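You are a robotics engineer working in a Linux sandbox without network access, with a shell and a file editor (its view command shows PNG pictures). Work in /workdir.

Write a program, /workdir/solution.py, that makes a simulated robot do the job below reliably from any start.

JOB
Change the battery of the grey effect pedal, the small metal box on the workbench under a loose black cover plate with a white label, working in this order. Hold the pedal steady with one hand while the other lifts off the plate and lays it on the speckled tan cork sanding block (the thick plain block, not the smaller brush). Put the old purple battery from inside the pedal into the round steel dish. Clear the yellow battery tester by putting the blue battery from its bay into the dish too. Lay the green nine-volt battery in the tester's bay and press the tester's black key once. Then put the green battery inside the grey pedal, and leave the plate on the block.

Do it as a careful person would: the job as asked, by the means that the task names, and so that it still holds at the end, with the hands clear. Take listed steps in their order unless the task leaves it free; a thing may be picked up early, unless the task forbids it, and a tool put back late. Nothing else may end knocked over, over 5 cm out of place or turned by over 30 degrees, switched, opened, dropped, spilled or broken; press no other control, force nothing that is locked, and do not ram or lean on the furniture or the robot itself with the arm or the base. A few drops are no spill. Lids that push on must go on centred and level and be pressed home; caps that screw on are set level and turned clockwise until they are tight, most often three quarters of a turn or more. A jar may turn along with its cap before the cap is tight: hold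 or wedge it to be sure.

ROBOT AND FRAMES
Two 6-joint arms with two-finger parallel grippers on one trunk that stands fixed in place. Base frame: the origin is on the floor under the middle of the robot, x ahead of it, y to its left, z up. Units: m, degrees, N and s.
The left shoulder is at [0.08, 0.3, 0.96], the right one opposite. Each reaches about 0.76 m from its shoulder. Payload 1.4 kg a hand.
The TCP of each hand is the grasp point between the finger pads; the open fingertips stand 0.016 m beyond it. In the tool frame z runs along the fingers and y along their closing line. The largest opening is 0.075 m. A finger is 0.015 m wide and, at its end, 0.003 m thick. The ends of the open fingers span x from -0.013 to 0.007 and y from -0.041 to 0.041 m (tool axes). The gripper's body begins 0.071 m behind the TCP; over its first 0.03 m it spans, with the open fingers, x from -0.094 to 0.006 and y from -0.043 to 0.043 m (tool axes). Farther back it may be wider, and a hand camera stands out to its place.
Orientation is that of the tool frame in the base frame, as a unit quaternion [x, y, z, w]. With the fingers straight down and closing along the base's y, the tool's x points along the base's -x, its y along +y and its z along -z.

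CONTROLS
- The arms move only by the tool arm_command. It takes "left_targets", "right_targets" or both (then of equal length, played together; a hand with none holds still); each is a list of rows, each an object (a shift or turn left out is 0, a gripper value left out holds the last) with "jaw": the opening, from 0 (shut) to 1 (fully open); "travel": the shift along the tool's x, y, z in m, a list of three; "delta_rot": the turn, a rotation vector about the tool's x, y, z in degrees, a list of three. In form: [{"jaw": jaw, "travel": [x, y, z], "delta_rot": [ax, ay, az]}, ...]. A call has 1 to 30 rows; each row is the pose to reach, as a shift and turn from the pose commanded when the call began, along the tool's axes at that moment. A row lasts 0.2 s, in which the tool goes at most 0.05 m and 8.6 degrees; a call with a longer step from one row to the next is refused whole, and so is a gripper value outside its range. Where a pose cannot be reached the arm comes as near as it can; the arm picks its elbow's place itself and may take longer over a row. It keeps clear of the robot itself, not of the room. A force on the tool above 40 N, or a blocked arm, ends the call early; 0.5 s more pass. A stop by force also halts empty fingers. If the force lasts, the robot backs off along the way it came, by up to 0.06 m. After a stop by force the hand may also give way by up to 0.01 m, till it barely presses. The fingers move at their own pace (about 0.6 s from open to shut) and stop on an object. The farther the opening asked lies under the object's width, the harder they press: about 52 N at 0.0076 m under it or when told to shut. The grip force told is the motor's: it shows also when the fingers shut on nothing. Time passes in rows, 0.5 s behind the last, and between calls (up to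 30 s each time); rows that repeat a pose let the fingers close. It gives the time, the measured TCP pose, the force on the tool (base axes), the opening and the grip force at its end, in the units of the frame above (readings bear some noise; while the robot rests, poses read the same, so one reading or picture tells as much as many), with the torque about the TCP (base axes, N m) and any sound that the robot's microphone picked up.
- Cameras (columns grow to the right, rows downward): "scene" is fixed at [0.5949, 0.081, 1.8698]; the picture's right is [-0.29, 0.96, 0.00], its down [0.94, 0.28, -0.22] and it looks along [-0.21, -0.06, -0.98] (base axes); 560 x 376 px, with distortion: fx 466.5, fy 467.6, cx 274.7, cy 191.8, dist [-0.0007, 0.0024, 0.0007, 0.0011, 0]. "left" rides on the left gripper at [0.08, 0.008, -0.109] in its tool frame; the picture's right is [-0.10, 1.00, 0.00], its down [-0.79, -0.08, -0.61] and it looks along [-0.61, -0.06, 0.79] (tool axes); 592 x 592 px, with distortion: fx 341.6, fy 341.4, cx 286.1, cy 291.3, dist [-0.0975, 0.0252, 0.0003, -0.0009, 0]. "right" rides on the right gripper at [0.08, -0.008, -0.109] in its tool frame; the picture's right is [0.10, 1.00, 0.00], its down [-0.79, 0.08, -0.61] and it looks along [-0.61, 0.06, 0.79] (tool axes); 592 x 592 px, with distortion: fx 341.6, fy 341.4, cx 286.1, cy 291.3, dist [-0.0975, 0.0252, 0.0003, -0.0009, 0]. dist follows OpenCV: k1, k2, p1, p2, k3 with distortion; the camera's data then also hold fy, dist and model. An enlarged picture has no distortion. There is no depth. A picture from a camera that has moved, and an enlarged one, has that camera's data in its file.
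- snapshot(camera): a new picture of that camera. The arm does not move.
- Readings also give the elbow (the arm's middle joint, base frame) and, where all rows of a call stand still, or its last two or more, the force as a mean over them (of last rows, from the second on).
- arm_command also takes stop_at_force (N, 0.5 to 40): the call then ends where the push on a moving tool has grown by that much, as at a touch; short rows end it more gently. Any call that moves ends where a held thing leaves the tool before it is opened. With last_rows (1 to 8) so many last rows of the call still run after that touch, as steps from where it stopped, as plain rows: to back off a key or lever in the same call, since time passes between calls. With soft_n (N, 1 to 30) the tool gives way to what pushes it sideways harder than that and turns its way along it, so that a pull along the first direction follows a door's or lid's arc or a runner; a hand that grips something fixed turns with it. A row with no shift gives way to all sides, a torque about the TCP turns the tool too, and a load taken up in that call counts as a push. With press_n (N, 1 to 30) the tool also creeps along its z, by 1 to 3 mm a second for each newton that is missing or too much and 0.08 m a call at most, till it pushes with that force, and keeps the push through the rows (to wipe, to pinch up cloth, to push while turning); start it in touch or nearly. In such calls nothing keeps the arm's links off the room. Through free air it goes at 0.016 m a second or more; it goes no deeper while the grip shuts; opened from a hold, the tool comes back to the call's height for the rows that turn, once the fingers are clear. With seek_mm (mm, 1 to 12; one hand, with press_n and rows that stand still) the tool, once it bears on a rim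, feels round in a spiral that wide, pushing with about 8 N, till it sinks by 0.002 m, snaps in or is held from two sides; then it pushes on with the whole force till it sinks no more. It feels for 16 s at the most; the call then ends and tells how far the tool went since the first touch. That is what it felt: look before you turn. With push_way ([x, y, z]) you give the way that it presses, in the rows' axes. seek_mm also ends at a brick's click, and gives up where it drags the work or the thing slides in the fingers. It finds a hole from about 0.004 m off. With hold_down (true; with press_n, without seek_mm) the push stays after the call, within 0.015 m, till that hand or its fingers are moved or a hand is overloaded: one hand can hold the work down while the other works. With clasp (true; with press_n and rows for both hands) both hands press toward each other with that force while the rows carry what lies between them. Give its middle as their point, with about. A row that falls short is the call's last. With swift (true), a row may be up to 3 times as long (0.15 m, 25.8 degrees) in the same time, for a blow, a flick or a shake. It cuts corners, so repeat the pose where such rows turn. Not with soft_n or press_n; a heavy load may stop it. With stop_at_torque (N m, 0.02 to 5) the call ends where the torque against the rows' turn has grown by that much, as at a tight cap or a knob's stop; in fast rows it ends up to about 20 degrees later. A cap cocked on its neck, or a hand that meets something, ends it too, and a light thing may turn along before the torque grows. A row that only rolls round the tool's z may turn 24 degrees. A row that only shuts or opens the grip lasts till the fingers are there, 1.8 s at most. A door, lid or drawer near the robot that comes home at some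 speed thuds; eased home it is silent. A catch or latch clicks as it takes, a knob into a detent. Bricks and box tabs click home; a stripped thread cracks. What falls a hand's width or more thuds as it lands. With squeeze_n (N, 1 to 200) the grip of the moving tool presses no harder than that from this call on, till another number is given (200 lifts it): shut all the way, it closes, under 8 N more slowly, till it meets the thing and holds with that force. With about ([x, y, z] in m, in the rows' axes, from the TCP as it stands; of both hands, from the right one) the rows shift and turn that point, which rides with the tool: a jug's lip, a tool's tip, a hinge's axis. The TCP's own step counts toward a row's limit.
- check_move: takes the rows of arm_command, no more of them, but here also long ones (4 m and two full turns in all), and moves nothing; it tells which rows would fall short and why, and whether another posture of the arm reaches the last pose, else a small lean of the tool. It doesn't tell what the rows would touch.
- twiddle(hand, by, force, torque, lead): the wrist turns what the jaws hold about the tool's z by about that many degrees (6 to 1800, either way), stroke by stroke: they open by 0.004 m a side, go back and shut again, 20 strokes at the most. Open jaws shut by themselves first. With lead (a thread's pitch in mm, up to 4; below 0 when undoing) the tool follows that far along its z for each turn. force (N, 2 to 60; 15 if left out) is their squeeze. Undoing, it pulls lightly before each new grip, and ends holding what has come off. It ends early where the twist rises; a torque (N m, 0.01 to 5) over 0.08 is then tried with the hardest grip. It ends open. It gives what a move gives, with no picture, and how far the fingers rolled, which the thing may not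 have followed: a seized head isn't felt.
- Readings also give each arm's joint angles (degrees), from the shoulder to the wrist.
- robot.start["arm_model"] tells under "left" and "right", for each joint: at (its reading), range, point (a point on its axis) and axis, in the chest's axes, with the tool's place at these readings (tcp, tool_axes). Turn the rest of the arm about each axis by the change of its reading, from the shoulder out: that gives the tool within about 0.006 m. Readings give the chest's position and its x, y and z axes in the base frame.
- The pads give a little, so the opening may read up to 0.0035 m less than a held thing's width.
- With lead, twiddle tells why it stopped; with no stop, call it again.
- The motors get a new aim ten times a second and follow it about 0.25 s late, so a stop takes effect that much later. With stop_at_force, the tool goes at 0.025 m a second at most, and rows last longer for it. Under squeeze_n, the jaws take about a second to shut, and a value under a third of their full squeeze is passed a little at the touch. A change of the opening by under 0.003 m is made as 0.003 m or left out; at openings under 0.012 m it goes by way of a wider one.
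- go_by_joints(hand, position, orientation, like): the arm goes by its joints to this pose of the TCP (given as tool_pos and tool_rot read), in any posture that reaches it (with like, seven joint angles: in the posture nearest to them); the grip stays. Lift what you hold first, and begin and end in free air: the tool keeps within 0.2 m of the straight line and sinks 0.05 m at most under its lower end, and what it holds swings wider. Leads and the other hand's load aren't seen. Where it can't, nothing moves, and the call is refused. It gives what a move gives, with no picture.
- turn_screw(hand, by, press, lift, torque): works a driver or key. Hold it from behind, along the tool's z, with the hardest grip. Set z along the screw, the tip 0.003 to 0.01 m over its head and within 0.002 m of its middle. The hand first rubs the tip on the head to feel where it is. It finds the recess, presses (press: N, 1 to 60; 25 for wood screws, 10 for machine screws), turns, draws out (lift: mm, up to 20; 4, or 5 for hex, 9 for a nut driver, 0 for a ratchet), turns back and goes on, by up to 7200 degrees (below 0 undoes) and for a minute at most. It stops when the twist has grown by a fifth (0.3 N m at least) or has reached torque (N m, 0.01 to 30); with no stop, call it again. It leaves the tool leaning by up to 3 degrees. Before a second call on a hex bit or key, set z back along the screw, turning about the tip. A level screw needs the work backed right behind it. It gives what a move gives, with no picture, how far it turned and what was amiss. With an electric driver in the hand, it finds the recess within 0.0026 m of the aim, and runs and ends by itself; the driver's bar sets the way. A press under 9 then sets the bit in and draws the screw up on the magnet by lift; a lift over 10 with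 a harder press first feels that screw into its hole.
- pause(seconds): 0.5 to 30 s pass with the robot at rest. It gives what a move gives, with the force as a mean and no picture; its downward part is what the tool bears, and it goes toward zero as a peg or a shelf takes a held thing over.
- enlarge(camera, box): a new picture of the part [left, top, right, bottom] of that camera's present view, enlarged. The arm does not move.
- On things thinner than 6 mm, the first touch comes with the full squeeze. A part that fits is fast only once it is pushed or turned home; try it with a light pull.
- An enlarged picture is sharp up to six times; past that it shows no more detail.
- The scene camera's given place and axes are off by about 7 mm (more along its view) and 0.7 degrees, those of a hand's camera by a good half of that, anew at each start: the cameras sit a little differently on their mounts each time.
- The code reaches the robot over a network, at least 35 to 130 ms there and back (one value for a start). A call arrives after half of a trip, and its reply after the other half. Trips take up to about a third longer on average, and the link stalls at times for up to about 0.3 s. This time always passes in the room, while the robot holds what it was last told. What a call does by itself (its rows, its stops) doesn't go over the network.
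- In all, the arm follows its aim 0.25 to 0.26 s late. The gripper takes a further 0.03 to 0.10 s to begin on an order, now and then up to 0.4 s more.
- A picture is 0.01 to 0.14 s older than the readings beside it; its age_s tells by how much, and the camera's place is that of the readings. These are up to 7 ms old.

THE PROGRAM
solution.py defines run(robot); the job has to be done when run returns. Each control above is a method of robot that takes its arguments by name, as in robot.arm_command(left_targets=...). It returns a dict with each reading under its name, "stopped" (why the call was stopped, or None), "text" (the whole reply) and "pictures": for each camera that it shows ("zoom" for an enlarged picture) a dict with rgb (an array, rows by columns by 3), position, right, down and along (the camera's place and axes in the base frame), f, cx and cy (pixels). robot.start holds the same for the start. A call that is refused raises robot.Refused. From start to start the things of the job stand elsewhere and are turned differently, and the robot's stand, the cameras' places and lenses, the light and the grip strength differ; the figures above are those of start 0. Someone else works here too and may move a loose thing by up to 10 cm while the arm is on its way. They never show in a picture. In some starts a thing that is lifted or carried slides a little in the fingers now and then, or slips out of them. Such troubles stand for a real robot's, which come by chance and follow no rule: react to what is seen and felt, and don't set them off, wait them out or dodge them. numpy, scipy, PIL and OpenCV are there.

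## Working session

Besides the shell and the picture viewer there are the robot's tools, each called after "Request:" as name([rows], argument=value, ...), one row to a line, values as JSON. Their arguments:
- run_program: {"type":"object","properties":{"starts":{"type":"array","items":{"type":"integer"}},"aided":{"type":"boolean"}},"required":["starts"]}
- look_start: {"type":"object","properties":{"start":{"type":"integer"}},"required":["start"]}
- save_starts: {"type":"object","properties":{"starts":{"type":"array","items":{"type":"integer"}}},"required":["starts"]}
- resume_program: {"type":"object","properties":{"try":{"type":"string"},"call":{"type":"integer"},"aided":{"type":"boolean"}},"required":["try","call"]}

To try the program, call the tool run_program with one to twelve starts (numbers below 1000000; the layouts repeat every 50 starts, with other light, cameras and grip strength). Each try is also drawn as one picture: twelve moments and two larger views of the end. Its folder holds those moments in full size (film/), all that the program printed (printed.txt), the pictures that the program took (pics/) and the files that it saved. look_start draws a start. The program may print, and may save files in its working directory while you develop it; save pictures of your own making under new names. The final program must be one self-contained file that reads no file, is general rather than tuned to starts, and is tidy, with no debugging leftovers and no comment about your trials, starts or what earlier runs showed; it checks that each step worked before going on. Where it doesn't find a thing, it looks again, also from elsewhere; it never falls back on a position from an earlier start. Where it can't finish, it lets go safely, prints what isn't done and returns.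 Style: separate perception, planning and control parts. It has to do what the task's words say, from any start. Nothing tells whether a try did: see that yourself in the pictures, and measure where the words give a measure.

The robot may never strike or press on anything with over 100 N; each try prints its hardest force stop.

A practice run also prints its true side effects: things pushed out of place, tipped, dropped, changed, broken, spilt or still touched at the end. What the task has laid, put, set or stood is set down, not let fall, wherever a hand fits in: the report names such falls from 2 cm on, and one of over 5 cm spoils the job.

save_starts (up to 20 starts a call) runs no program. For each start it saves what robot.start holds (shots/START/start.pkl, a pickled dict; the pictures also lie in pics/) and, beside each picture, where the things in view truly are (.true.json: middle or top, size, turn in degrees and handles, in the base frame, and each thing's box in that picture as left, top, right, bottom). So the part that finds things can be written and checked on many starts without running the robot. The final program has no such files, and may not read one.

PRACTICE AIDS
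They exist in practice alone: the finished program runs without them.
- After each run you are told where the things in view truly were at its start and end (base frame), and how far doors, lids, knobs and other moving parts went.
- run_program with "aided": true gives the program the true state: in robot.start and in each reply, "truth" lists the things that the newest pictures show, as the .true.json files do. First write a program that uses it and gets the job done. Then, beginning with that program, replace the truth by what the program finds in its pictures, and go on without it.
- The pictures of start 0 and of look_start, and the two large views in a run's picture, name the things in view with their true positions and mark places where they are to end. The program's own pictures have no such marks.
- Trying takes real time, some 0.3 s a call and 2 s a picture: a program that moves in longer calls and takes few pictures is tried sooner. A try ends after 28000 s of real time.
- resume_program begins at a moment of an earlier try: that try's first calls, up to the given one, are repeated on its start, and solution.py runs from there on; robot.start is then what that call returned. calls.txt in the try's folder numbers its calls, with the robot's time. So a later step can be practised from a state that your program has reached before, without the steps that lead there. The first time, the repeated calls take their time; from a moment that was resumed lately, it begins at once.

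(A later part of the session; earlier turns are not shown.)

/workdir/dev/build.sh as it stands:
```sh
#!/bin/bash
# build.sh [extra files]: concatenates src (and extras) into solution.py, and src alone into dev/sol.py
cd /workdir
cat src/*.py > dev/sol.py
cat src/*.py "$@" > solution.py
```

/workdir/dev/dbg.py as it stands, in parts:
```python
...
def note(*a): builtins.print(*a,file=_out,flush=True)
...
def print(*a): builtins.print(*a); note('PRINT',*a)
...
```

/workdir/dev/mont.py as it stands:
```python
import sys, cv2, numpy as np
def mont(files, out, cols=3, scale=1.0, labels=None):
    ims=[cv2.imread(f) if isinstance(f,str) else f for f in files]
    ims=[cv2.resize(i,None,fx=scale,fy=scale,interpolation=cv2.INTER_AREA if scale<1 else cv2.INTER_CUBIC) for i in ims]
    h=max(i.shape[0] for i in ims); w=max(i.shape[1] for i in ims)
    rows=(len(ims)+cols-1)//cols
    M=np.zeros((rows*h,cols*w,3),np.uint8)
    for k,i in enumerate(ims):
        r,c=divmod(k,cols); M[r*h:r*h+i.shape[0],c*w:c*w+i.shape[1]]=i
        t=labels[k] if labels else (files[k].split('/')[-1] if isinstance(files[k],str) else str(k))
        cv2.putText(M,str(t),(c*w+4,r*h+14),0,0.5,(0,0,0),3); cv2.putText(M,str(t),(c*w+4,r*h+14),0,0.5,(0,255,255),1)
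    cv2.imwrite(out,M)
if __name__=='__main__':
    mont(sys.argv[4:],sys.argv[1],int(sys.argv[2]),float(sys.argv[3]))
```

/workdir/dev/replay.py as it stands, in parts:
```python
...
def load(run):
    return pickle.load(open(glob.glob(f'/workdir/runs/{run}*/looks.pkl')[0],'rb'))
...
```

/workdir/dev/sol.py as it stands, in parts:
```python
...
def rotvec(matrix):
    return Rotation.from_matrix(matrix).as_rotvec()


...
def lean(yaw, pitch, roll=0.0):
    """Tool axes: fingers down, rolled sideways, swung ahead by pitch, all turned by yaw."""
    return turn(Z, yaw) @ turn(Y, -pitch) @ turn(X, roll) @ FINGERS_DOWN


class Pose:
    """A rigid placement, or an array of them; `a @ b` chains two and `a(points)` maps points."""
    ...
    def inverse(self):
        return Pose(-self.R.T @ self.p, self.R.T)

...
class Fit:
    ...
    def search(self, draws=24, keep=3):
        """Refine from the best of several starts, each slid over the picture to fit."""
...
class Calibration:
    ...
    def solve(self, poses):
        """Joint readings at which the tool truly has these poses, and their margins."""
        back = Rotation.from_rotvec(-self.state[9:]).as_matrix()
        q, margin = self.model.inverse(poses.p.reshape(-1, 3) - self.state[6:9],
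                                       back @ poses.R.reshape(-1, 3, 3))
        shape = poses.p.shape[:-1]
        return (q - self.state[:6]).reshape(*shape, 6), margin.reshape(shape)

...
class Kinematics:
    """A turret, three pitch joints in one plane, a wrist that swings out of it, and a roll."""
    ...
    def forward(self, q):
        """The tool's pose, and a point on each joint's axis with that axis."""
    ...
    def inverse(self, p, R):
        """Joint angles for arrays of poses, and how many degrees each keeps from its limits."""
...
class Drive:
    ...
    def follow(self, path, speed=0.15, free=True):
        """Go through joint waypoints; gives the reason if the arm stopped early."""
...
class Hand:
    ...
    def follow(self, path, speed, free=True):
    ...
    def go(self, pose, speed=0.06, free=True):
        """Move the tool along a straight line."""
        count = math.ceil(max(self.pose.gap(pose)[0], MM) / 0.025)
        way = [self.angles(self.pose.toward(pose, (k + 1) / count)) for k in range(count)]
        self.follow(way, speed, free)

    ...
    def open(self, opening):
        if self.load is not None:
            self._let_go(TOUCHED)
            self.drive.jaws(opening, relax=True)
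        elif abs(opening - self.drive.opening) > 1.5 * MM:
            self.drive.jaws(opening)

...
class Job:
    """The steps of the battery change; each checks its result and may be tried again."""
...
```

Request:
run_program(starts=[1,2,3,4,5,6], aided=true)

```text
start 1: the program ran to its end; ended at 535 s after 312 calls; force stops 0; side effects: none; picture: runs/013_start1/film.png
truly, at the start (base frame, m): grey effect pedal middle [0.52, 0.03, 0.904], turned 0.0 degrees; pedal base plate middle [0.495, 0.036, 0.929], turned 0.0 degrees; sanding block middle [0.443, 0.144, 0.895], turned -88.0 degrees; old nine-volt battery middle [0.548, 0.029, 0.904], turned -90.0 degrees; steel parts dish middle [0.599, 0.186, 0.901], turned 175.0 degrees; blue nine-volt battery middle [0.552, -0.125, 0.902], turned -90.0 degrees; green nine-volt battery middle [0.444, -0.04, 0.888], turned 23.0 degrees; tester bay top [0.552, -0.123, 0.894], turned -90.0 degrees; battery test key middle [0.552, -0.185, 0.909], slid to -0.0 (shut 0.0, open 0.002); battery tester middle [0.57, -0.15, 0.893], turned -90.0 degrees; grey pedal jack middle [0.496, -0.009, 0.902], turned to 0.0 degrees (shut 0.0, open 8.0); top bench drawer middle [0.585, -0.57, 0.76], slid to 0.0 (shut 0.0, open 0.36); pot holding block middle [0.725, 0.355, 0.895], turned -90.0 degrees; red hookup wire middle [0.725, 0.338, 0.908], turned -90.0 degrees; volume pot middle [0.725, 0.37, 0.903], turned -90.0 degrees; desoldering wick middle [0.741, 0.214, 0.884], turned -20.0 degrees
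truly, at the end (base frame, m): grey effect pedal middle [0.521, 0.034, 0.904], turned -2.0 degrees; pedal base plate middle [0.445, 0.145, 0.911], turned -88.0 degrees; sanding block middle [0.443, 0.144, 0.895], turned -88.0 degrees; old nine-volt battery middle [0.585, 0.167, 0.902], turned -61.0 degrees; steel parts dish middle [0.599, 0.186, 0.901], turned 175.0 degrees; blue nine-volt battery middle [0.622, 0.204, 0.907], turned -30.0 degrees; green nine-volt battery middle [0.551, 0.033, 0.904], turned -92.0 degrees; tester bay top [0.552, -0.124, 0.894], turned -89.0 degrees; battery test key middle [0.552, -0.185, 0.909], slid to -0.0 (shut 0.0, open 0.002); battery tester middle [0.569, -0.15, 0.893], turned -89.0 degrees; grey pedal jack middle [0.496, -0.004, 0.902], turned to 0.0 degrees (shut 0.0, open 8.0)
truly, parts that move: battery test key slides from 0 (shut) to 2 (open) mm: -0 at the start, -0 to 2 on the way, -0 at the end; grey pedal jack turns from 0 (shut) to 8 (open) degrees: 0 at the start, 0 to 0 on the way, 0 at the end; top bench drawer slides from 0 (shut) to 360 (open) mm: 0 at the start, 0 to 0 on the way, 0 at the end
Trying again: the blue battery slipped out of the right hand.
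Trying again: the blue battery slipped out of the right hand.
Trying again: the blue battery has moved.
Trying again: the blue battery has moved.
Trying again: the blue battery has moved.
Trying again: the blue battery has moved.
Trying again: the blue battery has moved.
Trying again: the blue battery has moved.
The battery is changed.
real time 428

start 2: the program ran to its end; ended at 71 s after 34 calls; force stops 0; side effects: none; picture: runs/013_start2/film.png
truly, at the start (base frame, m): grey effect pedal middle [0.47, -0.02, 0.904], turned 0.0 degrees; pedal base plate middle [0.445, -0.014, 0.929], turned 0.0 degrees; sanding block middle [0.416, 0.176, 0.895], turned 104.0 degrees; old nine-volt battery middle [0.498, -0.021, 0.904], turned -90.0 degrees; steel parts dish middle [0.55, 0.15, 0.901], turned -90.0 degrees; blue nine-volt battery middle [0.502, -0.175, 0.902], turned -90.0 degrees; green nine-volt battery middle [0.415, -0.108, 0.888], turned -141.0 degrees; tester bay top [0.502, -0.173, 0.894], turned -90.0 degrees; battery test key middle [0.502, -0.235, 0.909], slid to -0.0 (shut 0.0, open 0.002); battery tester middle [0.52, -0.2, 0.893], turned -90.0 degrees; grey pedal jack middle [0.446, -0.059, 0.902], turned to 0.0 degrees (shut 0.0, open 8.0); scorched soldering board middle [0.715, 0.315, 0.883], turned -90.0 degrees; top bench drawer middle [0.535, -0.62, 0.76], slid to 0.0 (shut 0.0, open 0.36); red plectrum middle [0.664, 0.095, 0.881], turned -60.0 degrees; spare guitar neck middle [0.678, -0.459, 0.89], turned -90.0 degrees; blue plectrum middle [0.66, 0.059, 0.881], turned 10.0 degrees
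truly, at the end (base frame, m): grey effect pedal middle [0.469, -0.022, 0.904], turned 3.0 degrees; pedal base plate middle [0.443, -0.017, 0.929], turned 2.0 degrees; sanding block middle [0.416, 0.176, 0.895], turned 104.0 degrees; old nine-volt battery middle [0.497, -0.022, 0.904], turned -87.0 degrees; steel parts dish middle [0.55, 0.15, 0.901], turned -90.0 degrees; blue nine-volt battery middle [0.502, -0.175, 0.902], turned -90.0 degrees; green nine-volt battery middle [0.415, -0.108, 0.888], turned -141.0 degrees; tester bay top [0.502, -0.173, 0.894], turned -90.0 degrees; battery test key middle [0.502, -0.235, 0.909], slid to -0.0 (shut 0.0, open 0.002); battery tester middle [0.52, -0.2, 0.893], turned -90.0 degrees; grey pedal jack middle [0.447, -0.062, 0.902], turned to 0.0 degrees (shut 0.0, open 8.0); volume pot middle [0.675, 0.32, 0.903], turned -90.0 degrees; pot holding block middle [0.675, 0.305, 0.895], turned -90.0 degrees
truly, parts that move: battery test key slides from 0 (shut) to 2 (open) mm: -0 at the start, -0 to -0 on the way, -0 at the end; grey pedal jack turns from 0 (shut) to 8 (open) degrees: 0 at the start, 0 to 0 on the way, 0 at the end; top bench drawer slides from 0 (shut) to 360 (open) mm: 0 at the start, 0 to 0 on the way, 0 at the end
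Trying again: the left arm stopped (left hand out of reach, approached as far as the arm can).
Trying again: the left arm stopped (left hand out of reach, approached as far as the arm can).
Trying again: the left arm stopped (left hand out of reach, approached as far as the arm can).
Trying again: the left arm stopped (left hand out of reach, approached as far as the arm can).
Trying again: the left arm stopped (left hand out of reach, approached as far as the arm can).
Trying again: the left arm stopped (left hand out of reach, approached as far as the arm can).
Trying again: the left arm stopped (left hand out of reach, approached as far as the arm can).
Trying again: the left arm stopped (left hand out of reach, approached as far as the arm can).
Trying again: the left arm stopped (left hand out of reach, approached as far as the arm can).
Stopping: the left arm stopped (left hand out of reach, approached as far as the arm can).
Not done: lay the plate on the block; let go of the pedal; put the purple battery into the dish; put the blue battery into the dish; test the green battery; put the green battery into the pedal; check the result
real time 66

start 3: the program ran to its end; ended at 73 s after 48 calls; force stops 0; side effects: none; picture: runs/013_start3/film.png
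truly, at the start (base frame, m): grey effect pedal middle [0.52, 0.03, 0.904], turned 0.0 degrees; pedal base plate middle [0.495, 0.036, 0.929], turned 0.0 degrees; sanding block middle [0.474, 0.165, 0.895], turned -94.0 degrees; old nine-volt battery middle [0.548, 0.029, 0.904], turned -90.0 degrees; steel parts dish middle [0.6, 0.2, 0.901], turned -90.0 degrees; blue nine-volt battery middle [0.552, -0.125, 0.902], turned -90.0 degrees; green nine-volt battery middle [0.423, -0.05, 0.888], turned -5.0 degrees; tester bay top [0.552, -0.123, 0.894], turned -90.0 degrees; battery test key middle [0.552, -0.185, 0.909], slid to -0.0 (shut 0.0, open 0.002); battery tester middle [0.57, -0.15, 0.893], turned -90.0 degrees; grey pedal jack middle [0.496, -0.009, 0.902], turned to 0.0 degrees (shut 0.0, open 8.0); top bench drawer middle [0.585, -0.57, 0.76], slid to 0.0 (shut 0.0, open 0.36); pot holding block middle [0.725, 0.355, 0.895], turned -90.0 degrees; red hookup wire middle [0.725, 0.338, 0.908], turned -90.0 degrees; volume pot middle [0.725, 0.37, 0.903], turned -90.0 degrees; desoldering wick middle [0.741, 0.214, 0.884], turned -20.0 degrees
truly, at the end (base frame, m): grey effect pedal middle [0.519, 0.029, 0.904], turned 1.0 degrees; pedal base plate middle [0.494, 0.034, 0.929], turned 1.0 degrees; sanding block middle [0.474, 0.165, 0.895], turned -94.0 degrees; old nine-volt battery middle [0.547, 0.028, 0.904], turned -89.0 degrees; steel parts dish middle [0.6, 0.2, 0.901], turned -90.0 degrees; blue nine-volt battery middle [0.552, -0.125, 0.902], turned -90.0 degrees; green nine-volt battery middle [0.423, -0.05, 0.888], turned -5.0 degrees; tester bay top [0.552, -0.123, 0.894], turned -90.0 degrees; battery test key middle [0.552, -0.185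, 0.909], slid to -0.0 (shut 0.0, open 0.002); battery tester middle [0.57, -0.15, 0.893], turned -90.0 degrees; grey pedal jack middle [0.496, -0.01, 0.902], turned to 0.0 degrees (shut 0.0, open 8.0)
truly, parts that move: battery test key slides from 0 (shut) to 2 (open) mm: -0 at the start, -0 to -0 on the way, -0 at the end; grey pedal jack turns from 0 (shut) to 8 (open) degrees: 0 at the start, 0 to 0 on the way, 0 at the end; top bench drawer slides from 0 (shut) to 360 (open) mm: 0 at the start, 0 to 0 on the way, 0 at the end
Trying again: the left arm stopped (left hand out of reach, approached as far as the arm can).
Trying again: the left arm stopped (left hand out of reach, approached as far as the arm can).
Trying again: the left arm stopped (left hand out of reach, approached as far as the arm can).
Trying again: the left arm stopped (left hand out of reach, approached as far as the arm can).
Trying again: the left arm stopped (left hand out of reach, approached as far as the arm can).
Trying again: the left arm stopped (left hand out of reach, approached as far as the arm can).
Trying again: the left arm stopped (left hand out of reach, approached as far as the arm can).
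Trying again: the left arm stopped (left hand out of reach, approached as far as the arm can).
Trying again: the left arm stopped (left hand out of reach, approached as far as the arm can).
Stopping: the left arm stopped (left hand out of reach, approached as far as the arm can).
Not done: lay the plate on the block; let go of the pedal; put the purple battery into the dish; put the blue battery into the dish; test the green battery; put the green battery into the pedal; check the result
real time 71

start 4: the program ran to its end; ended at 105 s after 71 calls; force stops 0; side effects: none; picture: runs/013_start4/film.png
truly, at the start (base frame, m): grey effect pedal middle [0.52, -0.07, 0.904], turned 0.0 degrees; pedal base plate middle [0.495, -0.064, 0.929], turned 0.0 degrees; sanding block middle [0.44, 0.068, 0.895], turned -122.0 degrees; old nine-volt battery middle [0.548, -0.071, 0.904], turned -90.0 degrees; steel parts dish middle [0.591, 0.1, 0.901], turned -83.0 degrees; blue nine-volt battery middle [0.552, -0.225, 0.902], turned -90.0 degrees; green nine-volt battery middle [0.485, -0.183, 0.888], turned 0.0 degrees; tester bay top [0.552, -0.223, 0.894], turned -90.0 degrees; battery test key middle [0.552, -0.285, 0.909], slid to -0.0 (shut 0.0, open 0.002); grey pedal jack middle [0.496, -0.109, 0.902], turned to 0.0 degrees (shut 0.0, open 8.0); battery tester middle [0.57, -0.25, 0.893], turned -90.0 degrees
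truly, at the end (base frame, m): grey effect pedal middle [0.519, -0.072, 0.904], turned -1.0 degrees; pedal base plate middle [0.496, -0.067, 0.929], turned -1.0 degrees; sanding block middle [0.44, 0.068, 0.895], turned -122.0 degrees; old nine-volt battery middle [0.547, -0.073, 0.904], turned -91.0 degrees; steel parts dish middle [0.591, 0.1, 0.901], turned -83.0 degrees; blue nine-volt battery middle [0.552, -0.225, 0.902], turned -90.0 degrees; green nine-volt battery middle [0.485, -0.183, 0.888], turned 0.0 degrees; tester bay top [0.552, -0.223, 0.894], turned -90.0 degrees; battery test key middle [0.552, -0.285, 0.909], slid to -0.0 (shut 0.0, open 0.002); grey pedal jack middle [0.495, -0.11, 0.902], turned to 0.0 degrees (shut 0.0, open 8.0); battery tester middle [0.57, -0.25, 0.893], turned -90.0 degrees
truly, parts that move: battery test key slides from 0 (shut) to 2 (open) mm: -0 at the start, -0 to -0 on the way, -0 at the end; grey pedal jack turns from 0 (shut) to 8 (open) degrees: 0 at the start, 0 to 0 on the way, 0 at the end
Trying again: the left arm stopped (left hand out of reach, approached as far as the arm can).
Trying again: the left arm stopped (left hand out of reach, approached as far as the arm can).
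Trying again: the left arm stopped (left hand out of reach, approached as far as the arm can).
Trying again: the left arm stopped (left hand out of reach, approached as far as the arm can).
Trying again: the left arm stopped (left hand out of reach, approached as far as the arm can).
Trying again: the left arm stopped (left hand out of reach, approached as far as the arm can).
Trying again: the left arm stopped (left hand out of reach, approached as far as the arm can).
Trying again: the left arm stopped (left hand out of reach, approached as far as the arm can).
Trying again: the left arm stopped (left hand out of reach, approached as far as the arm can).
Stopping: the left arm stopped (left hand out of reach, approached as far as the arm can).
Trying again: the left arm stopped (left hand out of reach, approached as far as the arm can).
Not done: lay the plate on the block; let go of the pedal; put the purple battery into the dish; put the blue battery into the dish; test the green battery; put the green battery into the pedal; check the result
real time 112

start 5: the program ran to its end; ended at 309 s after 180 calls; force stops 0; side effects: none; picture: runs/013_start5/film.png
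truly, at the start (base frame, m): grey effect pedal middle [0.47, -0.07, 0.904], turned 0.0 degrees; pedal base plate middle [0.445, -0.064, 0.929], turned 0.0 degrees; sanding block middle [0.399, 0.032, 0.895], turned 161.0 degrees; old nine-volt battery middle [0.498, -0.071, 0.904], turned -90.0 degrees; steel parts dish middle [0.55, 0.1, 0.901], turned -90.0 degrees; blue nine-volt battery middle [0.502, -0.225, 0.902], turned -90.0 degrees; green nine-volt battery middle [0.403, -0.219, 0.888], turned 6.0 degrees; tester bay top [0.502, -0.223, 0.894], turned -90.0 degrees; battery test key middle [0.502, -0.285, 0.909], slid to -0.0 (shut 0.0, open 0.002); battery tester middle [0.52, -0.25, 0.893], turned -90.0 degrees; grey pedal jack middle [0.446, -0.109, 0.902], turned to 0.0 degrees (shut 0.0, open 8.0); volume pot middle [0.675, 0.27, 0.903], turned -90.0 degrees; pot holding block middle [0.675, 0.255, 0.895], turned -90.0 degrees; red hookup wire middle [0.675, 0.238, 0.908], turned -90.0 degrees; scorched soldering board middle [0.715, 0.265, 0.883], turned -90.0 degrees; desoldering wick middle [0.691, 0.114, 0.884], turned -20.0 degrees
truly, at the end (base frame, m): grey effect pedal middle [0.469, -0.073, 0.904], turned 1.0 degrees; pedal base plate middle [0.41, 0.025, 0.911], turned -19.0 degrees; sanding block middle [0.399, 0.032, 0.895], turned 161.0 degrees; old nine-volt battery middle [0.552, 0.124, 0.902], turned 1.0 degrees; steel parts dish middle [0.55, 0.1, 0.901], turned -90.0 degrees; blue nine-volt battery middle [0.555, 0.074, 0.902], turned -29.0 degrees; green nine-volt battery middle [0.499, -0.071, 0.904], turned -86.0 degrees; tester bay top [0.503, -0.225, 0.894], turned -89.0 degrees; battery test key middle [0.503, -0.286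, 0.909], slid to -0.0 (shut 0.0, open 0.002); battery tester middle [0.521, -0.251, 0.893], turned -89.0 degrees; grey pedal jack middle [0.446, -0.112, 0.902], turned to 0.0 degrees (shut 0.0, open 8.0); volume pot middle [0.675, 0.27, 0.903], turned -90.0 degrees; pot holding block middle [0.675, 0.255, 0.895], turned -90.0 degrees; red hookup wire middle [0.675, 0.238, 0.908], turned -90.0 degrees; case latch wing middle [0.605, 0.606, 0.912], turned to 0.0 degrees (shut 0.0, open 180.0)
truly, parts that move: battery test key slides from 0 (shut) to 2 (open) mm: -0 at the start, -0 to 2 on the way, -0 at the end; grey pedal jack turns from 0 (shut) to 8 (open) degrees: 0 at the start, 0 to 0 on the way, 0 at the end; case latch wing turns from 0 (shut) to 180 (open) degrees: 0 at the start, 0 to 0 on the way, 0 at the end
Trying again: the left arm stopped (left hand out of reach, approached as far as the arm can).
Trying again: the block has moved.
Trying again: the green battery has moved.
The battery is changed.
real time 270

start 6: the program ran to its end; ended at 109 s after 55 calls; force stops 0; side effects: none; picture: runs/013_start6/film.png
truly, at the start (base frame, m): grey effect pedal middle [0.52, 0.03, 0.904], turned 0.0 degrees; pedal base plate middle [0.495, 0.036, 0.929], turned 0.0 degrees; sanding block middle [0.433, 0.164, 0.895], turned 70.0 degrees; old nine-volt battery middle [0.548, 0.029, 0.904], turned -90.0 degrees; steel parts dish middle [0.6, 0.2, 0.901], turned -90.0 degrees; blue nine-volt battery middle [0.552, -0.125, 0.902], turned -90.0 degrees; green nine-volt battery middle [0.465, -0.08, 0.888], turned -35.0 degrees; tester bay top [0.552, -0.123, 0.894], turned -90.0 degrees; battery test key middle [0.552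, -0.185, 0.909], slid to -0.0 (shut 0.0, open 0.002); battery tester middle [0.57, -0.15, 0.893], turned -90.0 degrees; top bench drawer middle [0.585, -0.57, 0.76], slid to 0.0 (shut 0.0, open 0.36); pot holding block middle [0.725, 0.355, 0.895], turned -90.0 degrees; red hookup wire middle [0.725, 0.338, 0.908], turned -90.0 degrees; volume pot middle [0.725, 0.37, 0.903], turned -90.0 degrees; desoldering wick middle [0.741, 0.214, 0.884], turned -20.0 degrees; red plectrum middle [0.714, 0.145, 0.881], turned -60.0 degrees
truly, at the end (base frame, m): grey effect pedal middle [0.52, 0.028, 0.904], turned 0.0 degrees; pedal base plate middle [0.435, 0.165, 0.911], turned 71.0 degrees; old nine-volt battery middle [0.548, 0.027, 0.904], turned -91.0 degrees; steel parts dish middle [0.6, 0.2, 0.901], turned -90.0 degrees; blue nine-volt battery middle [0.552, -0.125, 0.902], turned -90.0 degrees; green nine-volt battery middle [0.465, -0.08, 0.888], turned -35.0 degrees; tester bay top [0.552, -0.123, 0.894], turned -90.0 degrees; battery test key middle [0.552, -0.185, 0.909], slid to -0.0 (shut 0.0, open 0.002); battery tester middle [0.57, -0.15, 0.893], turned -90.0 degrees; grey pedal jack middle [0.496, -0.01, 0.902], turned to 0.0 degrees (shut 0.0, open 8.0)
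truly, parts that move: battery test key slides from 0 (shut) to 2 (open) mm: -0 at the start, -0 to -0 on the way, -0 at the end; top bench drawer slides from 0 (shut) to 360 (open) mm: 0 at the start, 0 to 0 on the way, 0 at the end; grey pedal jack turns from 0 (shut) to 8 (open) degrees: 0 at the start, 0 to 0 on the way, 0 at the end
Stopping: no hand can take the purple battery to the dish.
Not done: put the purple battery into the dish; put the blue battery into the dish; test the green battery; put the green battery into the pedal; check the result
real time 105
```

```bash
cd /workdir/runs && for s in 2 3 4 5; do echo "== $s"; grep -n -m1 -B7 -A3 "out of reach" 013_start$s/trace.txt | cut -c1-420; grep -m1 "approach right pedal\|approach left pedal" 013_start$s/trace.txt; done; echo; tail -15 013_start6/trace.txt | cut -c1-330; cd ..; python3 dev/mont.py view/a.png 2 1 $(ls runs/013_start2/film/* | sed -n '8p') $(ls runs/013_start3/film/* | sed -n '8p') $(ls runs/013_start4/film/* | sed -n '6p') $(ls runs/013_start6/film/* | sed -n '10p')
```

```text
== 2
21-  look #19 right 0.8s corr [-0.2  0.2  0.1 -0.1  0.   0. ] pla 0.78/141 e[ 6.7 -7.8  0.5]-1 | ped 0.91/119 e[ 7.1 -6.7  0. ]-0 | tes 0.93/55 e[ 7.  -6.1  0. ]-0 | blo 0.65/56 e[  6.7 -10.   -0. ]-1 | dis 0.77/120 e[ 8.  -9.3 -0. ]
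22-  steer miss [ 0.5  0.7  1.6 -0.3] angle 0.5
23-   #20 t=46 right rows=5  [521.3 -57.7 933.2] w=21.8 g=0 F= [ 1.6 -0.2  1.3]
24-  lowered; off by [-0.4  0.2 -0.6] () {'slack': 0.003}
25-   #21 t=48 right rows=1 jaw=0.0 [521.6 -56.7 931.8] w=13.4 g=13 F= [1.1 0.9 3. ]
26-MOVE plate
27-INSPECT plate
28:   #22 t=52 left rows=18  [ 425.1   23.7 1041.5] w=75.0 g=0 F= [-7.   8.5 -7.1] left hand out of reach, approached as far as the arm can=row 17 (row 17: the arm would meet the other arm; short by 0.03 m and 2.0 degrees)
29-PRINT Trying again: the left arm stopped (left hand out of reach, approached as far as the arm can).
30-MOVE plate
31-INSPECT plate
 approach right pedal cost 0.89 at [530.3 -63.5 936.1] yaw 45 pitch 30 roll 0 open 22
== 3
39-  look #33 right 0.8s corr [ 0.6 -0.7  0.2 -0.   0.  -0.1] pla 0.81/127 e[3.9 5.  0.5]-1 | ped 0.91/124 e[4.7 7.  0. ]-0 | tes 0.73/33 e[ 5.1  6.4 -0. ]1 | blo 0.94/34 e[ 4.  3. -0.]1 | dis 0.77/133 e[ 5.8  1.7 -0. ]
40-  steer miss [ 0.7  0.2 -2.8  0.1] angle 0.3
41-   #34 t=50 right rows=6  [571.3  -1.1 945.3] w=22.6 g=0 F= [7. 3. 1.]
42-  lowered; off by [-0.9 -1.   0.3] () {'slack': 0.003}
43-   #35 t=52 right rows=1 jaw=0.0 [571.3  -0.7 945.3] w=12.9 g=11 F= [5.8 3.  0.4]
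44-MOVE plate
45-INSPECT plate
46:   #36 t=55 left rows=16  [ 472.9   58.2 1028.8] w=75.1 g=0 F= [ 6.8 -2.7  3.5] left hand out of reach, approached as far as the arm can=row 15 (row 15: the arm would meet the other arm; short by 0.012 m and 1.0 degrees)
47-PRINT Trying again: the left arm stopped (left hand out of reach, approached as far as the arm can).
48-MOVE plate
49-INSPECT plate
 approach right pedal cost 1.36 at [577.2  -1.6 935.4] yaw 45 pitch 40 roll 0 open 22
== 4
49-   #38 t=64 left rows=3  [444.4 -54.5 925.1] w=75.0 g=0 F= [-0.4  0.2  0.1]
50-  lowered; off by [-1.   0.1 -7.2] () {'slack': np.float64(0.0030000000020351894)}
51-   #39 t=65 left rows=1 jaw=0.0 [445.4 -53.7 925.4] w=71.5 g=34 F= [ 4.3 -4.9  2.2]
52-   #40 t=66 left rows=3  [443.  -51.7 937.8] w=71.5 g=34 F= [-4.3  5.3 -3. ]
53-  look #41 left 1.3s corr [-0.4 -0.5 -0.6  0.1  0.  -0.1] pla* 0.83/181 e[ 2.9  4.5 -0.4]-1 | ped 0.97/38 e[3.9 4.3 0. ]0 | tes 0.77/122 e[0.4 6.7 0. ]-0 | blo 0.91/56 e[2.6 3.7 0. ]1 | dis 0.91/93 e[ 1.8  2.8 -0. ] | blu 0.71/28 e[3.2 4.1 0.5]1 | gre 0.98/50 e[4.4 2.8 0.5]-1
54-     grip [-42.9  -0.   31.6]  yaw -2 pitch 33 roll 2 load tilt [-0.9  1.1]
55- approach left block cost 2.50 at [397.2  99.4 913.5] yaw -31 pitch 34 roll 1 open 75
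56:   #42 t=69 left rows=25  [443.1 -51.5 939.2] w=71.5 g=35 F= [-5.3  5.2 -2.7] left hand out of reach, approached as far as the arm can=row 1 (row 1: the arm would meet the other arm; short by 0.026 m and 3.0 degrees)
57-   #43 t=69 left rows=1 jaw=0.0 [443.1 -51.6 939.2] w=71.5 g=35 F= [-4.7  5.6 -2.5]
58-PRINT Trying again: the left arm stopped (left hand out of reach, approached as far as the arm can).
59-   #44 t=70 left rows=2  [443.1 -51.6 939.2] w=71.5 g=34 F= [-5.2  5.6 -1.3] left hand out of reach, approached as far as the arm can=row 1 (row 1: the arm would meet the other arm; short by 0.006 m and 0.0 degrees)
 approach right pedal cost 0.93 at [ 574.9 -101.4  936.1] yaw 45 pitch 30 roll 0 open 22
== 5
45-   #35 t=66 left rows=2  [392.9 -77.4 959.9] w=74.9 g=0 F= [-2.2  4.1 -1.1]
46-   #36 t=67 left rows=2  [393.5 -77.6 960.9] w=74.9 g=0 F= [-3.6  5.2 -2.6]
47-  look #37 left 0.9s corr [-0.3 -0.1 -0.2 -0.   0.  -0. ] pla 0.81/206 e[-12.2   4.1   0.5]-1 | ped 0.79/126 e[-10.8   3.9  -0. ]-0 | tes 0.83/165 e[-15.4   5.8   0. ]-0 | blo 0.82/75 e[-11.4   5.6   0. ]-1 | dis 0.89/78 e[-11.3   3.8   0. ] | blu 0.80/24 e[-12.3   7.1   0.5]180 | gre 1.00/22 e[-11.4   3.3   0.5]1
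48-  steer miss [-0.1  0.3  1.9 -0. ] angle 0.4
49-   #38 t=69 left rows=4  [394.8 -78.3 950. ] w=74.9 g=0 F= [ 3.5 -5.8  4.5]
50-  lowered; off by [ 0.8 -0.4  2.1] () {'slack': np.float64(0.003000000002092588)}
51-   #39 t=70 left rows=1 jaw=0.0 [394.5 -78.8 950.1] w=71.1 g=38 F= [ 3.3 -5.3  2.1]
52:   #40 t=71 left rows=3  [392.6 -76.6 962.3] w=71.1 g=39 F= [ 0.4  0.2 -0.9] left hand out of reach, approached as far as the arm can=row 2 (row 2: the arm would meet the other arm; short by 0.005 m and 0.0 degrees)
53-   #41 t=72 left rows=1 jaw=0.0 [392.3 -77.  962.2] w=71.1 g=39 F= [-2.5  4.9 -2.6]
54-PRINT Trying again: the left arm stopped (left hand out of reach, approached as far as the arm can).
55-MOVE plate
 approach right pedal cost 0.79 at [ 510.5 -100.8  936.2] yaw 45 pitch 25 roll 0 open 22

  look #47 left 0.5s corr [ 0.1  0.1  0.1  0.1 -0.4  0.4] pla 0.97/206 e[16.5  7.   0.7]1 | ped 0.96/181 e[18.6  8.2  0. ]0 | dis 0.84/142 e[16.3  9.3 -0. ] | gre 0.93/39 e[17.6  8.5  0.5]180
   #48 t=89 right rows=1 jaw=22.0 [573.   -5.7 946.4] w=21.8 g=0 F= [6.7 3.2 0.9]
   #49 t=90 right rows=3  [572.7  -4.8 964.2] w=21.8 g=0 F= [-3.9 -2.2 -1.3]
MOVE purple battery
INSPECT purple battery
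   #50 t=93 left rows=11  [ 258.1  333.  1056. ] w=75.0 g=0 F= [ 3.8 -1.1  2.1]
   #51 t=98 right rows=23  [ 257.2 -347.6 1066.9] w=21.8 g=0 F= [ 2.5 -0.6  2.1]
  survey #52 1.1s pla 0.77/206 e[16.5  7.   0.7]1 | ped 0.93/235 e[18.6  8.2  0. ]0 | tes 0.81/176 e[17.3 10.9  0. ]1 | dis 0.98/180 e[16.3  9.3 -0. ] | pur 0.89/43 e[18.5  8.8  0.5]1 | blu 0.76/50 e[21.  11.4  0.5]177 | gre 0.96/50 e[17.6  8.5  0.5]180
   #53 t=103 left rows=17  [513.3  44.  999.9] w=75.0 g=0 F= [-0.6  0.7  0.6]
  look #54 left 0.9s corr [ 1.1  1.7 -1.8 -0.2  0.2 -0.1] ped 0.94/229 e[18.4  7.8  0. ]0 | tes 0.87/236 e[18.6 10.8  0. ]0 | dis 0.98/90 e[16.2  8.6 -0. ] | pur 0.80/50 e[19.2  6.8  0.5]1 | blu 0.92/24 e[20.3 11.8  0.5]177 | gre 0.94/32 e[16.9  8.8  0.5]-180
 plan 0.7s None
PRINT Stopping: no hand can take the purple battery to the dish.
   #55 t=109 left rows=17  [ 257.7  333.3 1058.2] w=75.0 g=0 F= [ 1.6 -1.1  1.4]
PRINT Not done: put the purple battery into the dish; put the blue battery into the dish; test the green battery; put the green battery into the pedal; check the result
TRUTH ped [520.  28. 904.] yaw 0.0 tilt 0; pla [435. 165. 911.] yaw 71.0 tilt 0; blo [433. 164. 895.] yaw 70.0 tilt 0; pur [548.  27. 904.] yaw -91.0 tilt 0; dis [600. 200. 901.] yaw -90.0 tilt 0; blu [ 552. -125.  902.] yaw -90.0 tilt 0; gre [465. -80. 888.] yaw -35.0 tilt 0; tes [ 570. -150.  893.] yaw -90.0 tilt 0;
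```

View /workdir/view/a.png

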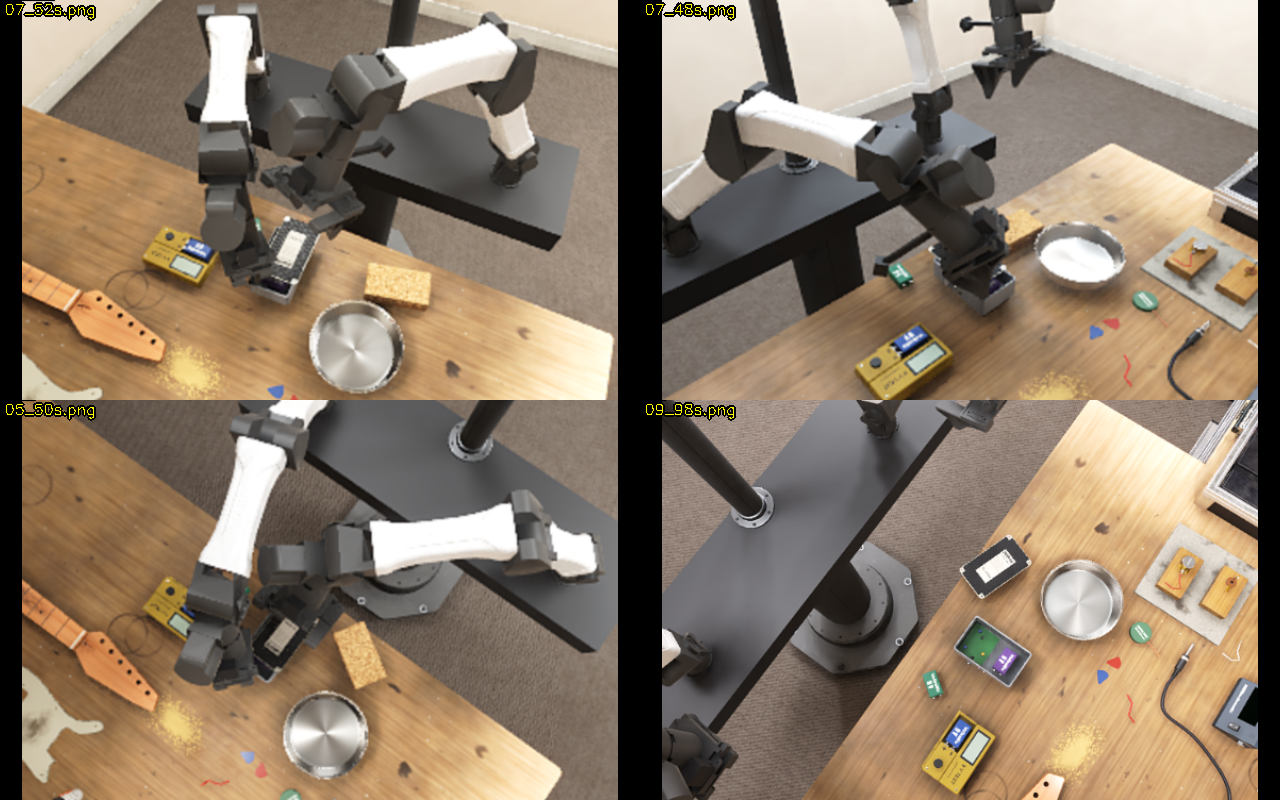

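```bash
cd /workdir && cat > dev/e8.py <<'E'
def main(spy):
    job=Job(spy); L,R=job.crew.hands; rnd=np.random.default_rng(1); out=[]
    for h in (L,R): h.go(Pose((0.28,0.3*h.sign,1.06),lean(0,4)),0.12)
    for (x,y,yaw,pitch) in ((.53,-.06,45,30),(.57,-.06,45,45),(.48,-.08,45,20),(.50,-.06,90,30),(.52,-.04,70,40)):
        T=Pose((x,y,1.0),lean(yaw,pitch)); q,m=R.calibration.solve(T)
        if m<2: continue
        R.follow([q],0.15); R.open(0.014)
        for k in range(45):
            Rl=lean(rnd.uniform(-45,35),rnd.uniform(0,50),rnd.uniform(-4,4)); p=np.array([x-rnd.uniform(.03,.2),.2,1.0+rnd.uniform(-.01,.12)])
            way=[Pose(p-Y*0.013*i,Rl) for i in range(30)]
            way=list(itertools.takewhile(lambda w:L.calibration.solve(w)[1]>3,way))
            if len(way)<5: continue
            o=L.drive.model.forward(L.drive.q+L.drive.lag)[0].inverse(); st=[o@w for w in way]
            try: r=spy.r.check_move(left_targets=[{"travel": s.p.tolist(), "delta_rot": np.degrees(rotvec(s.R)).tolist()} for s in st])
            except spy.Refused as e: note('refused',e); continue
            out.append(dict(qr=R.drive.q.copy(),p=p,R=Rl,n=len(way),text=r['text'],keys={k:v for k,v in r.items() if k not in('pictures','truth')}))
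    pickle.dump(dict(start={k:v for k,v in spy.start.items() if k!='pictures'},out=out),open('coll.pkl','wb'))
    note(out[0]['text']); note(out[1]['keys'])
E
dev/build.sh dev/dbg.py dev/e8.py
```

```text
(no output)
```

Request:
run_program(starts=[2], aided=true)

```text
start 2: the program ran to its end; ended at 0 s after 0 calls; force stops 0; side effects: none; picture: runs/014_start2/film.png
truly, at the start (base frame, m): grey effect pedal middle [0.47, -0.02, 0.904], turned 0.0 degrees; pedal base plate middle [0.445, -0.014, 0.929], turned 0.0 degrees; sanding block middle [0.416, 0.176, 0.895], turned 104.0 degrees; old nine-volt battery middle [0.498, -0.021, 0.904], turned -90.0 degrees; steel parts dish middle [0.55, 0.15, 0.901], turned -90.0 degrees; blue nine-volt battery middle [0.502, -0.175, 0.902], turned -90.0 degrees; green nine-volt battery middle [0.415, -0.108, 0.888], turned -141.0 degrees; tester bay top [0.502, -0.173, 0.894], turned -90.0 degrees; battery test key middle [0.502, -0.235, 0.909], slid to -0.0 (shut 0.0, open 0.002); battery tester middle [0.52, -0.2, 0.893], turned -90.0 degrees; grey pedal jack middle [0.446, -0.059, 0.902], turned to 0.0 degrees (shut 0.0, open 8.0); scorched soldering board middle [0.715, 0.315, 0.883], turned -90.0 degrees; top bench drawer middle [0.535, -0.62, 0.76], slid to 0.0 (shut 0.0, open 0.36); red plectrum middle [0.664, 0.095, 0.881], turned -60.0 degrees; spare guitar neck middle [0.678, -0.459, 0.89], turned -90.0 degrees; blue plectrum middle [0.66, 0.059, 0.881], turned 10.0 degrees
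truly, at the end (base frame, m): grey effect pedal middle [0.47, -0.02, 0.904], turned 0.0 degrees; pedal base plate middle [0.445, -0.014, 0.929], turned 0.0 degrees; sanding block middle [0.416, 0.176, 0.895], turned 104.0 degrees; old nine-volt battery middle [0.498, -0.021, 0.904], turned -90.0 degrees; steel parts dish middle [0.55, 0.15, 0.901], turned -90.0 degrees; blue nine-volt battery middle [0.502, -0.175, 0.902], turned -90.0 degrees; green nine-volt battery middle [0.415, -0.108, 0.888], turned -141.0 degrees; tester bay top [0.502, -0.173, 0.894], turned -90.0 degrees; battery test key middle [0.502, -0.235, 0.909], slid to -0.0 (shut 0.0, open 0.002); battery tester middle [0.52, -0.2, 0.893], turned -90.0 degrees; grey pedal jack middle [0.446, -0.059, 0.902], turned to 0.0 degrees (shut 0.0, open 8.0); scorched soldering board middle [0.715, 0.315, 0.883], turned -90.0 degrees; top bench drawer middle [0.535, -0.62, 0.76], slid to 0.0 (shut 0.0, open 0.36); red plectrum middle [0.664, 0.095, 0.881], turned -60.0 degrees; spare guitar neck middle [0.678, -0.459, 0.89], turned -90.0 degrees; blue plectrum middle [0.66, 0.059, 0.881], turned 10.0 degrees
truly, parts that move: battery test key slides from 0 (shut) to 2 (open) mm: -0 at the start, -0 to -0 on the way, -0 at the end; grey pedal jack turns from 0 (shut) to 8 (open) degrees: 0 at the start, 0 to 0 on the way, 0 at the end; top bench drawer slides from 0 (shut) to 360 (open) mm: 0 at the start, 0 to 0 on the way, 0 at the end
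59, in main
    for h in (L,R): h.go(Pose((0.28,0.3*h.sign,1.06),lean(0,4)),0.12)
                    ~~~~^^^^^^^^^^^^^^^^^^^^^^^^^^^^^^^^^^^^^^^^^^^^^
  File "solution.py", line 1674, in go
    way = [self.angles(self.pose.toward(pose, (k + 1) / count)) for k in range(count)]
           ~~~~~~~~~~~^^^^^^^^^^^^^^^^^^^^^^^^^^^^^^^^^^^^^^^^^
  File "solution.py", line 1656, in angles
    raise Mishap(f"the {self.side} arm does not reach there")
<run_path>.Mishap: the left arm does not reach there

real time 0
```

```bash
cd /workdir && tail -n 12 runs/014*/trace.txt | cut -c1-1500
```

```text
         ~~~~^^^^^
  File "solution.py", line 2259, in main
    for h in (L,R): h.go(Pose((0.28,0.3*h.sign,1.06),lean(0,4)),0.12)
                    ~~~~^^^^^^^^^^^^^^^^^^^^^^^^^^^^^^^^^^^^^^^^^^^^^
  File "solution.py", line 1674, in go
    way = [self.angles(self.pose.toward(pose, (k + 1) / count)) for k in range(count)]
           ~~~~~~~~~~~^^^^^^^^^^^^^^^^^^^^^^^^^^^^^^^^^^^^^^^^^
  File "solution.py", line 1656, in angles
    raise Mishap(f"the {self.side} arm does not reach there")
<run_path>.Mishap: the left arm does not reach there

TRUTH
```

```bash
cd /workdir && sed -i 's/h.go(Pose((0.28,0.3\*h.sign,1.06),lean(0,4)),0.12)/h.go(Pose((0.28,0.3*h.sign,1.0),lean(0,4)),0.12); job.crew.park(h)/' dev/e8.py && dev/build.sh dev/dbg.py dev/e8.py
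```

```text
(no output)
```

Request:
run_program(starts=[2], aided=true)

```text
start 2: the program ran to its end; ended at 37 s after 133 calls; force stops 0; side effects: none; picture: runs/015_start2/film.png
truly, at the start (base frame, m): grey effect pedal middle [0.47, -0.02, 0.904], turned 0.0 degrees; pedal base plate middle [0.445, -0.014, 0.929], turned 0.0 degrees; sanding block middle [0.416, 0.176, 0.895], turned 104.0 degrees; old nine-volt battery middle [0.498, -0.021, 0.904], turned -90.0 degrees; steel parts dish middle [0.55, 0.15, 0.901], turned -90.0 degrees; blue nine-volt battery middle [0.502, -0.175, 0.902], turned -90.0 degrees; green nine-volt battery middle [0.415, -0.108, 0.888], turned -141.0 degrees; tester bay top [0.502, -0.173, 0.894], turned -90.0 degrees; battery test key middle [0.502, -0.235, 0.909], slid to -0.0 (shut 0.0, open 0.002); battery tester middle [0.52, -0.2, 0.893], turned -90.0 degrees; grey pedal jack middle [0.446, -0.059, 0.902], turned to 0.0 degrees (shut 0.0, open 8.0); scorched soldering board middle [0.715, 0.315, 0.883], turned -90.0 degrees; top bench drawer middle [0.535, -0.62, 0.76], slid to 0.0 (shut 0.0, open 0.36); red plectrum middle [0.664, 0.095, 0.881], turned -60.0 degrees; spare guitar neck middle [0.678, -0.459, 0.89], turned -90.0 degrees; blue plectrum middle [0.66, 0.059, 0.881], turned 10.0 degrees
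truly, at the end (base frame, m): grey effect pedal middle [0.47, -0.02, 0.904], turned 0.0 degrees; pedal base plate middle [0.445, -0.014, 0.929], turned 0.0 degrees; sanding block middle [0.416, 0.176, 0.895], turned 104.0 degrees; old nine-volt battery middle [0.498, -0.021, 0.904], turned -90.0 degrees; steel parts dish middle [0.55, 0.15, 0.901], turned -90.0 degrees; blue nine-volt battery middle [0.502, -0.175, 0.902], turned -90.0 degrees; tester bay top [0.502, -0.173, 0.894], turned -90.0 degrees; battery test key middle [0.502, -0.235, 0.909], slid to -0.0 (shut 0.0, open 0.002); grey pedal jack middle [0.446, -0.059, 0.902], turned to 0.0 degrees (shut 0.0, open 8.0); battery tester middle [0.52, -0.2, 0.893], turned -90.0 degrees; blue plectrum middle [0.66, 0.059, 0.881], turned 10.0 degrees; red plectrum middle [0.664, 0.095, 0.881], turned -60.0 degrees; wire offcut middle [0.732, 0.04, 0.882], turned -50.0 degrees; desoldering wick middle [0.691, 0.164, 0.884], turned -20.0 degrees; guitar lead plug middle [0.765, 0.156, 0.887], turned 1.0 degrees; red hookup wire middle [0.675, 0.288, 0.908], turned -90.0 degrees
truly, parts that move: battery test key slides from 0 (shut) to 2 (open) mm: -0 at the start, -0 to -0 on the way, -0 at the end; grey pedal jack turns from 0 (shut) to 8 (open) degrees: 0 at the start, 0 to 0 on the way, 0 at the end; top bench drawer slides from 0 (shut) to 360 (open) mm: 0 at the start, 0 to 0 on the way, 0 at the end
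real time 23
```

```bash
cd /workdir && tail -n 12 runs/015*/trace.txt | cut -c1-1500
```

```text
   #1 t=3 left rows=10  [279.8 300.6 999.3] w=75.0 g=0 F= [-0.3  0.9 -2. ]
   #2 t=4 left rows=4  [ 270.2  339.2 1059.5] w=75.0 g=0 F= [ 0.1 -1.2 -2.1]
   #3 t=7 right rows=10  [ 278.6 -300.6 1001. ] w=75.0 g=0 F= [ 2.1 -1.5 -1. ]
   #4 t=8 right rows=4  [ 270.2 -340.7 1059.1] w=75.0 g=0 F= [ 0.3  1.4 -2.3]
   #5 t=12 right rows=17  [531.8 -58.3 999.9] w=75.0 g=0 F= [-12.3  -5.3  -6. ]
   #6 t=14 right rows=1 jaw=14.0 [ 531.8  -58.5 1000.1] w=13.7 g=0 F= [0.6 0.1 0.6]
   #7 t=19 right rows=4  [569.6 -60.9 994.2] w=13.7 g=0 F= [7.2 2.5 1.9]
   #8 t=25 right rows=6  [ 480.2  -81.4 1001.3] w=13.7 g=0 F= [-6.9 -3.1 -3.5]
   #9 t=32 right rows=7  [519.4 -39.4 998.8] w=13.7 g=0 F= [6.6 3.  2.1]
left hand would fall short: row 21, 22, 23, 24, 25, 26, 27, 28, 29 (row 21: the arm would meet the other arm; short by 0.01 m and 0.0 degrees; no clear posture reaches the last pose from here)
{'stopped': None, 'text': 'left hand would fall short: row 22, 23, 24, 25, 26, 27 (row 22: the arm would meet the other arm; short by 0.013 m and 0.0 degrees; no clear posture reaches the last pose from here; it does with the tool turned by [-22.0, 4.0, -20.0] degrees about the base axes)', 'left hand would fall short': 'row 22, 23, 24, 25, 26, 27 (row 22: the arm would meet the other arm; short by 0.013 m and 0.0 degrees; no clear posture reaches the last pose from here; it does with the tool turned by [-22.0, 4.0, -20.0] degrees about the base axes)'}
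TRUTH ped [470. -20. 904.] yaw 0.0 tilt 0; pla [445. -14. 929.] yaw 0.0 tilt 0; blo [416. 176. 895.] yaw 104.0 tilt 0; pur [498. -21. 904.] yaw -90.0 tilt 0; dis [550. 150. 901.] yaw -90.0 tilt 0; blu [ 502. -175.  902.] yaw -90.0 tilt 0; gre [ 415. -108.  888.] yaw -141.0 tilt 0; tes [ 520. -200.  893.] yaw -90.0 tilt 0;
```

```bash
cd /workdir/dev && cat > t20.py <<'E'
from viz import *
import re
np.set_printoptions(suppress=True,precision=3,linewidth=200)
D=pickle.load(open('/workdir/runs/015_start2/coll.pkl','rb')); S=D['start']
ch=Pose(S['chest position'],np.array(S['chest axes']).T); L,R=(Kinematics(S['arm_model'][s],ch) for s in('left','right'))
print(L.points,L.axes,L.wrist_in_tool,L.tool.p,L.at,L.last_link,sep='\n')
rows=[]
for o in D['out']:
    m=re.search(r'row (\d+): the arm would meet the other arm; short by ([\d.]+) m',o['text'])
    if not m: continue
    k=int(m[1])-1; p=o['p']-Y*(0.013*k-float(m[2]))
    if k==0: continue
    q=L.inverse(p[None],o['R'][None])[0][0]; rows.append((q,o['qr']))
print(len(rows),len(D['out']))
pickle.dump(rows,open('/tmp/rows.pkl','wb'))
def chain(M,q):
    T,pts,ax=M.forward(q); w=T(M.wrist_in_tool)
    return [pts[1],pts[2],pts[3],w,T([-.044,0,-.11]),T([0,0,0])],T,pts,ax
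def segd(a,b,c,d):
    s=np.linspace(0,1,15)[:,None]; return np.linalg.norm((a+(b-a)*s)[:,None]-(c+(d-c)*s),axis=2).min()
for q,qr in rows[::3]:
    A,B=chain(L,q)[0],chain(R,qr)[0]; M=np.array([[segd(A[i],A[i+1],B[j],B[j+1]) for j in range(5)] for i in range(5)])
    print(np.unravel_index(M.argmin(),M.shape)[0],M.argmin()%5,'%.3f'%M.min(),q.round(),qr.round())
E
python3 t20.py
```

```text
[[0.06  0.3   0.919]
 [0.08  0.3   0.96 ]
 [0.116 0.3   1.222]
 [0.349 0.301 1.125]
 [0.389 0.302 1.051]
 [0.35  0.301 1.016]]
[[ 0.     0.    -1.   ]
 [-0.006  1.     0.   ]
 [-0.006  1.     0.   ]
 [-0.006  1.     0.   ]
 [ 1.     0.006  0.005]
 [-0.005  0.007  1.   ]]
[-0.044  0.    -0.166]
[0.307 0.3   0.884]
[ -0.32   7.91 118.35  53.43  89.58  -0.31]
(0.00040976368828732346-0.07401147953851206j)
53 124
3 1 0.141 [ 61.  16.  83.  48. 126.  44.] [ 25.  48.  34.  69.  80. -17.]
4 1 0.076 [ 59.  28.  60.  52. 107.  16.] [ 25.  48.  34.  69.  80. -17.]
3 1 0.122 [ 55.  27.  62.  67. 104.  34.] [ 25.  48.  34.  69.  80. -17.]
2 1 0.127 [ 52.  34.  57.  78. 109.  64.] [ 25.  48.  34.  69.  80. -17.]
3 1 0.129 [ 52.  33.  53.  79. 116.  61.] [ 25.  48.  34.  69.  80. -17.]
4 4 0.054 [36. 36. 61. 37. 89. -2.] [ 22.  39.  57.  42.  74. -17.]
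3 1 0.113 [ 60.  29.  68.  46. 122.  34.] [ 22.  39.  57.  42.  74. -17.]
3 1 0.110 [ 58.  31.  72.  32. 114.  21.] [ 22.  39.  57.  42.  74. -17.]
4 4 0.125 [ 54.  31.  53.  82. 134.  74.] [ 27.  42.  41.  77.  84. -17.]
4 4 0.112 [ 55.  24.  64.  63. 125.  44.] [ 27.  42.  41.  77.  84. -17.]
4 4 0.083 [ 50.  30.  65.  57. 120.  44.] [ 27.  42.  41.  77.  84. -17.]
4 1 0.125 [ 55.  22.  53.  69. 118.  35.] [ 27.  42.  41.  77.  84. -17.]
3 1 0.132 [48. 32. 49. 81. 91. 15.] [ 27.  42.  41.  77.  84. -17.]
4 4 0.115 [ 52.  24.  66.  56. 105.  25.] [ 27.  42.  41.  77.  84. -17.]
4 4 0.082 [ 47.  29.  62.  49. 103.  13.] [ 24.  41.  48.  61.  62. -39.]
4 4 0.035 [ 42.  32.  69.  36. 106.  13.] [ 24.  41.  48.  61.  62. -39.]
4 4 0.078 [39. 29. 51. 60. 94.  4.] [ 24.  41.  48.  61.  62. -39.]
3 1 0.121 [ 51.  33.  58.  61. 102.  20.] [ 24.  41.  48.  61.  62. -39.]
```

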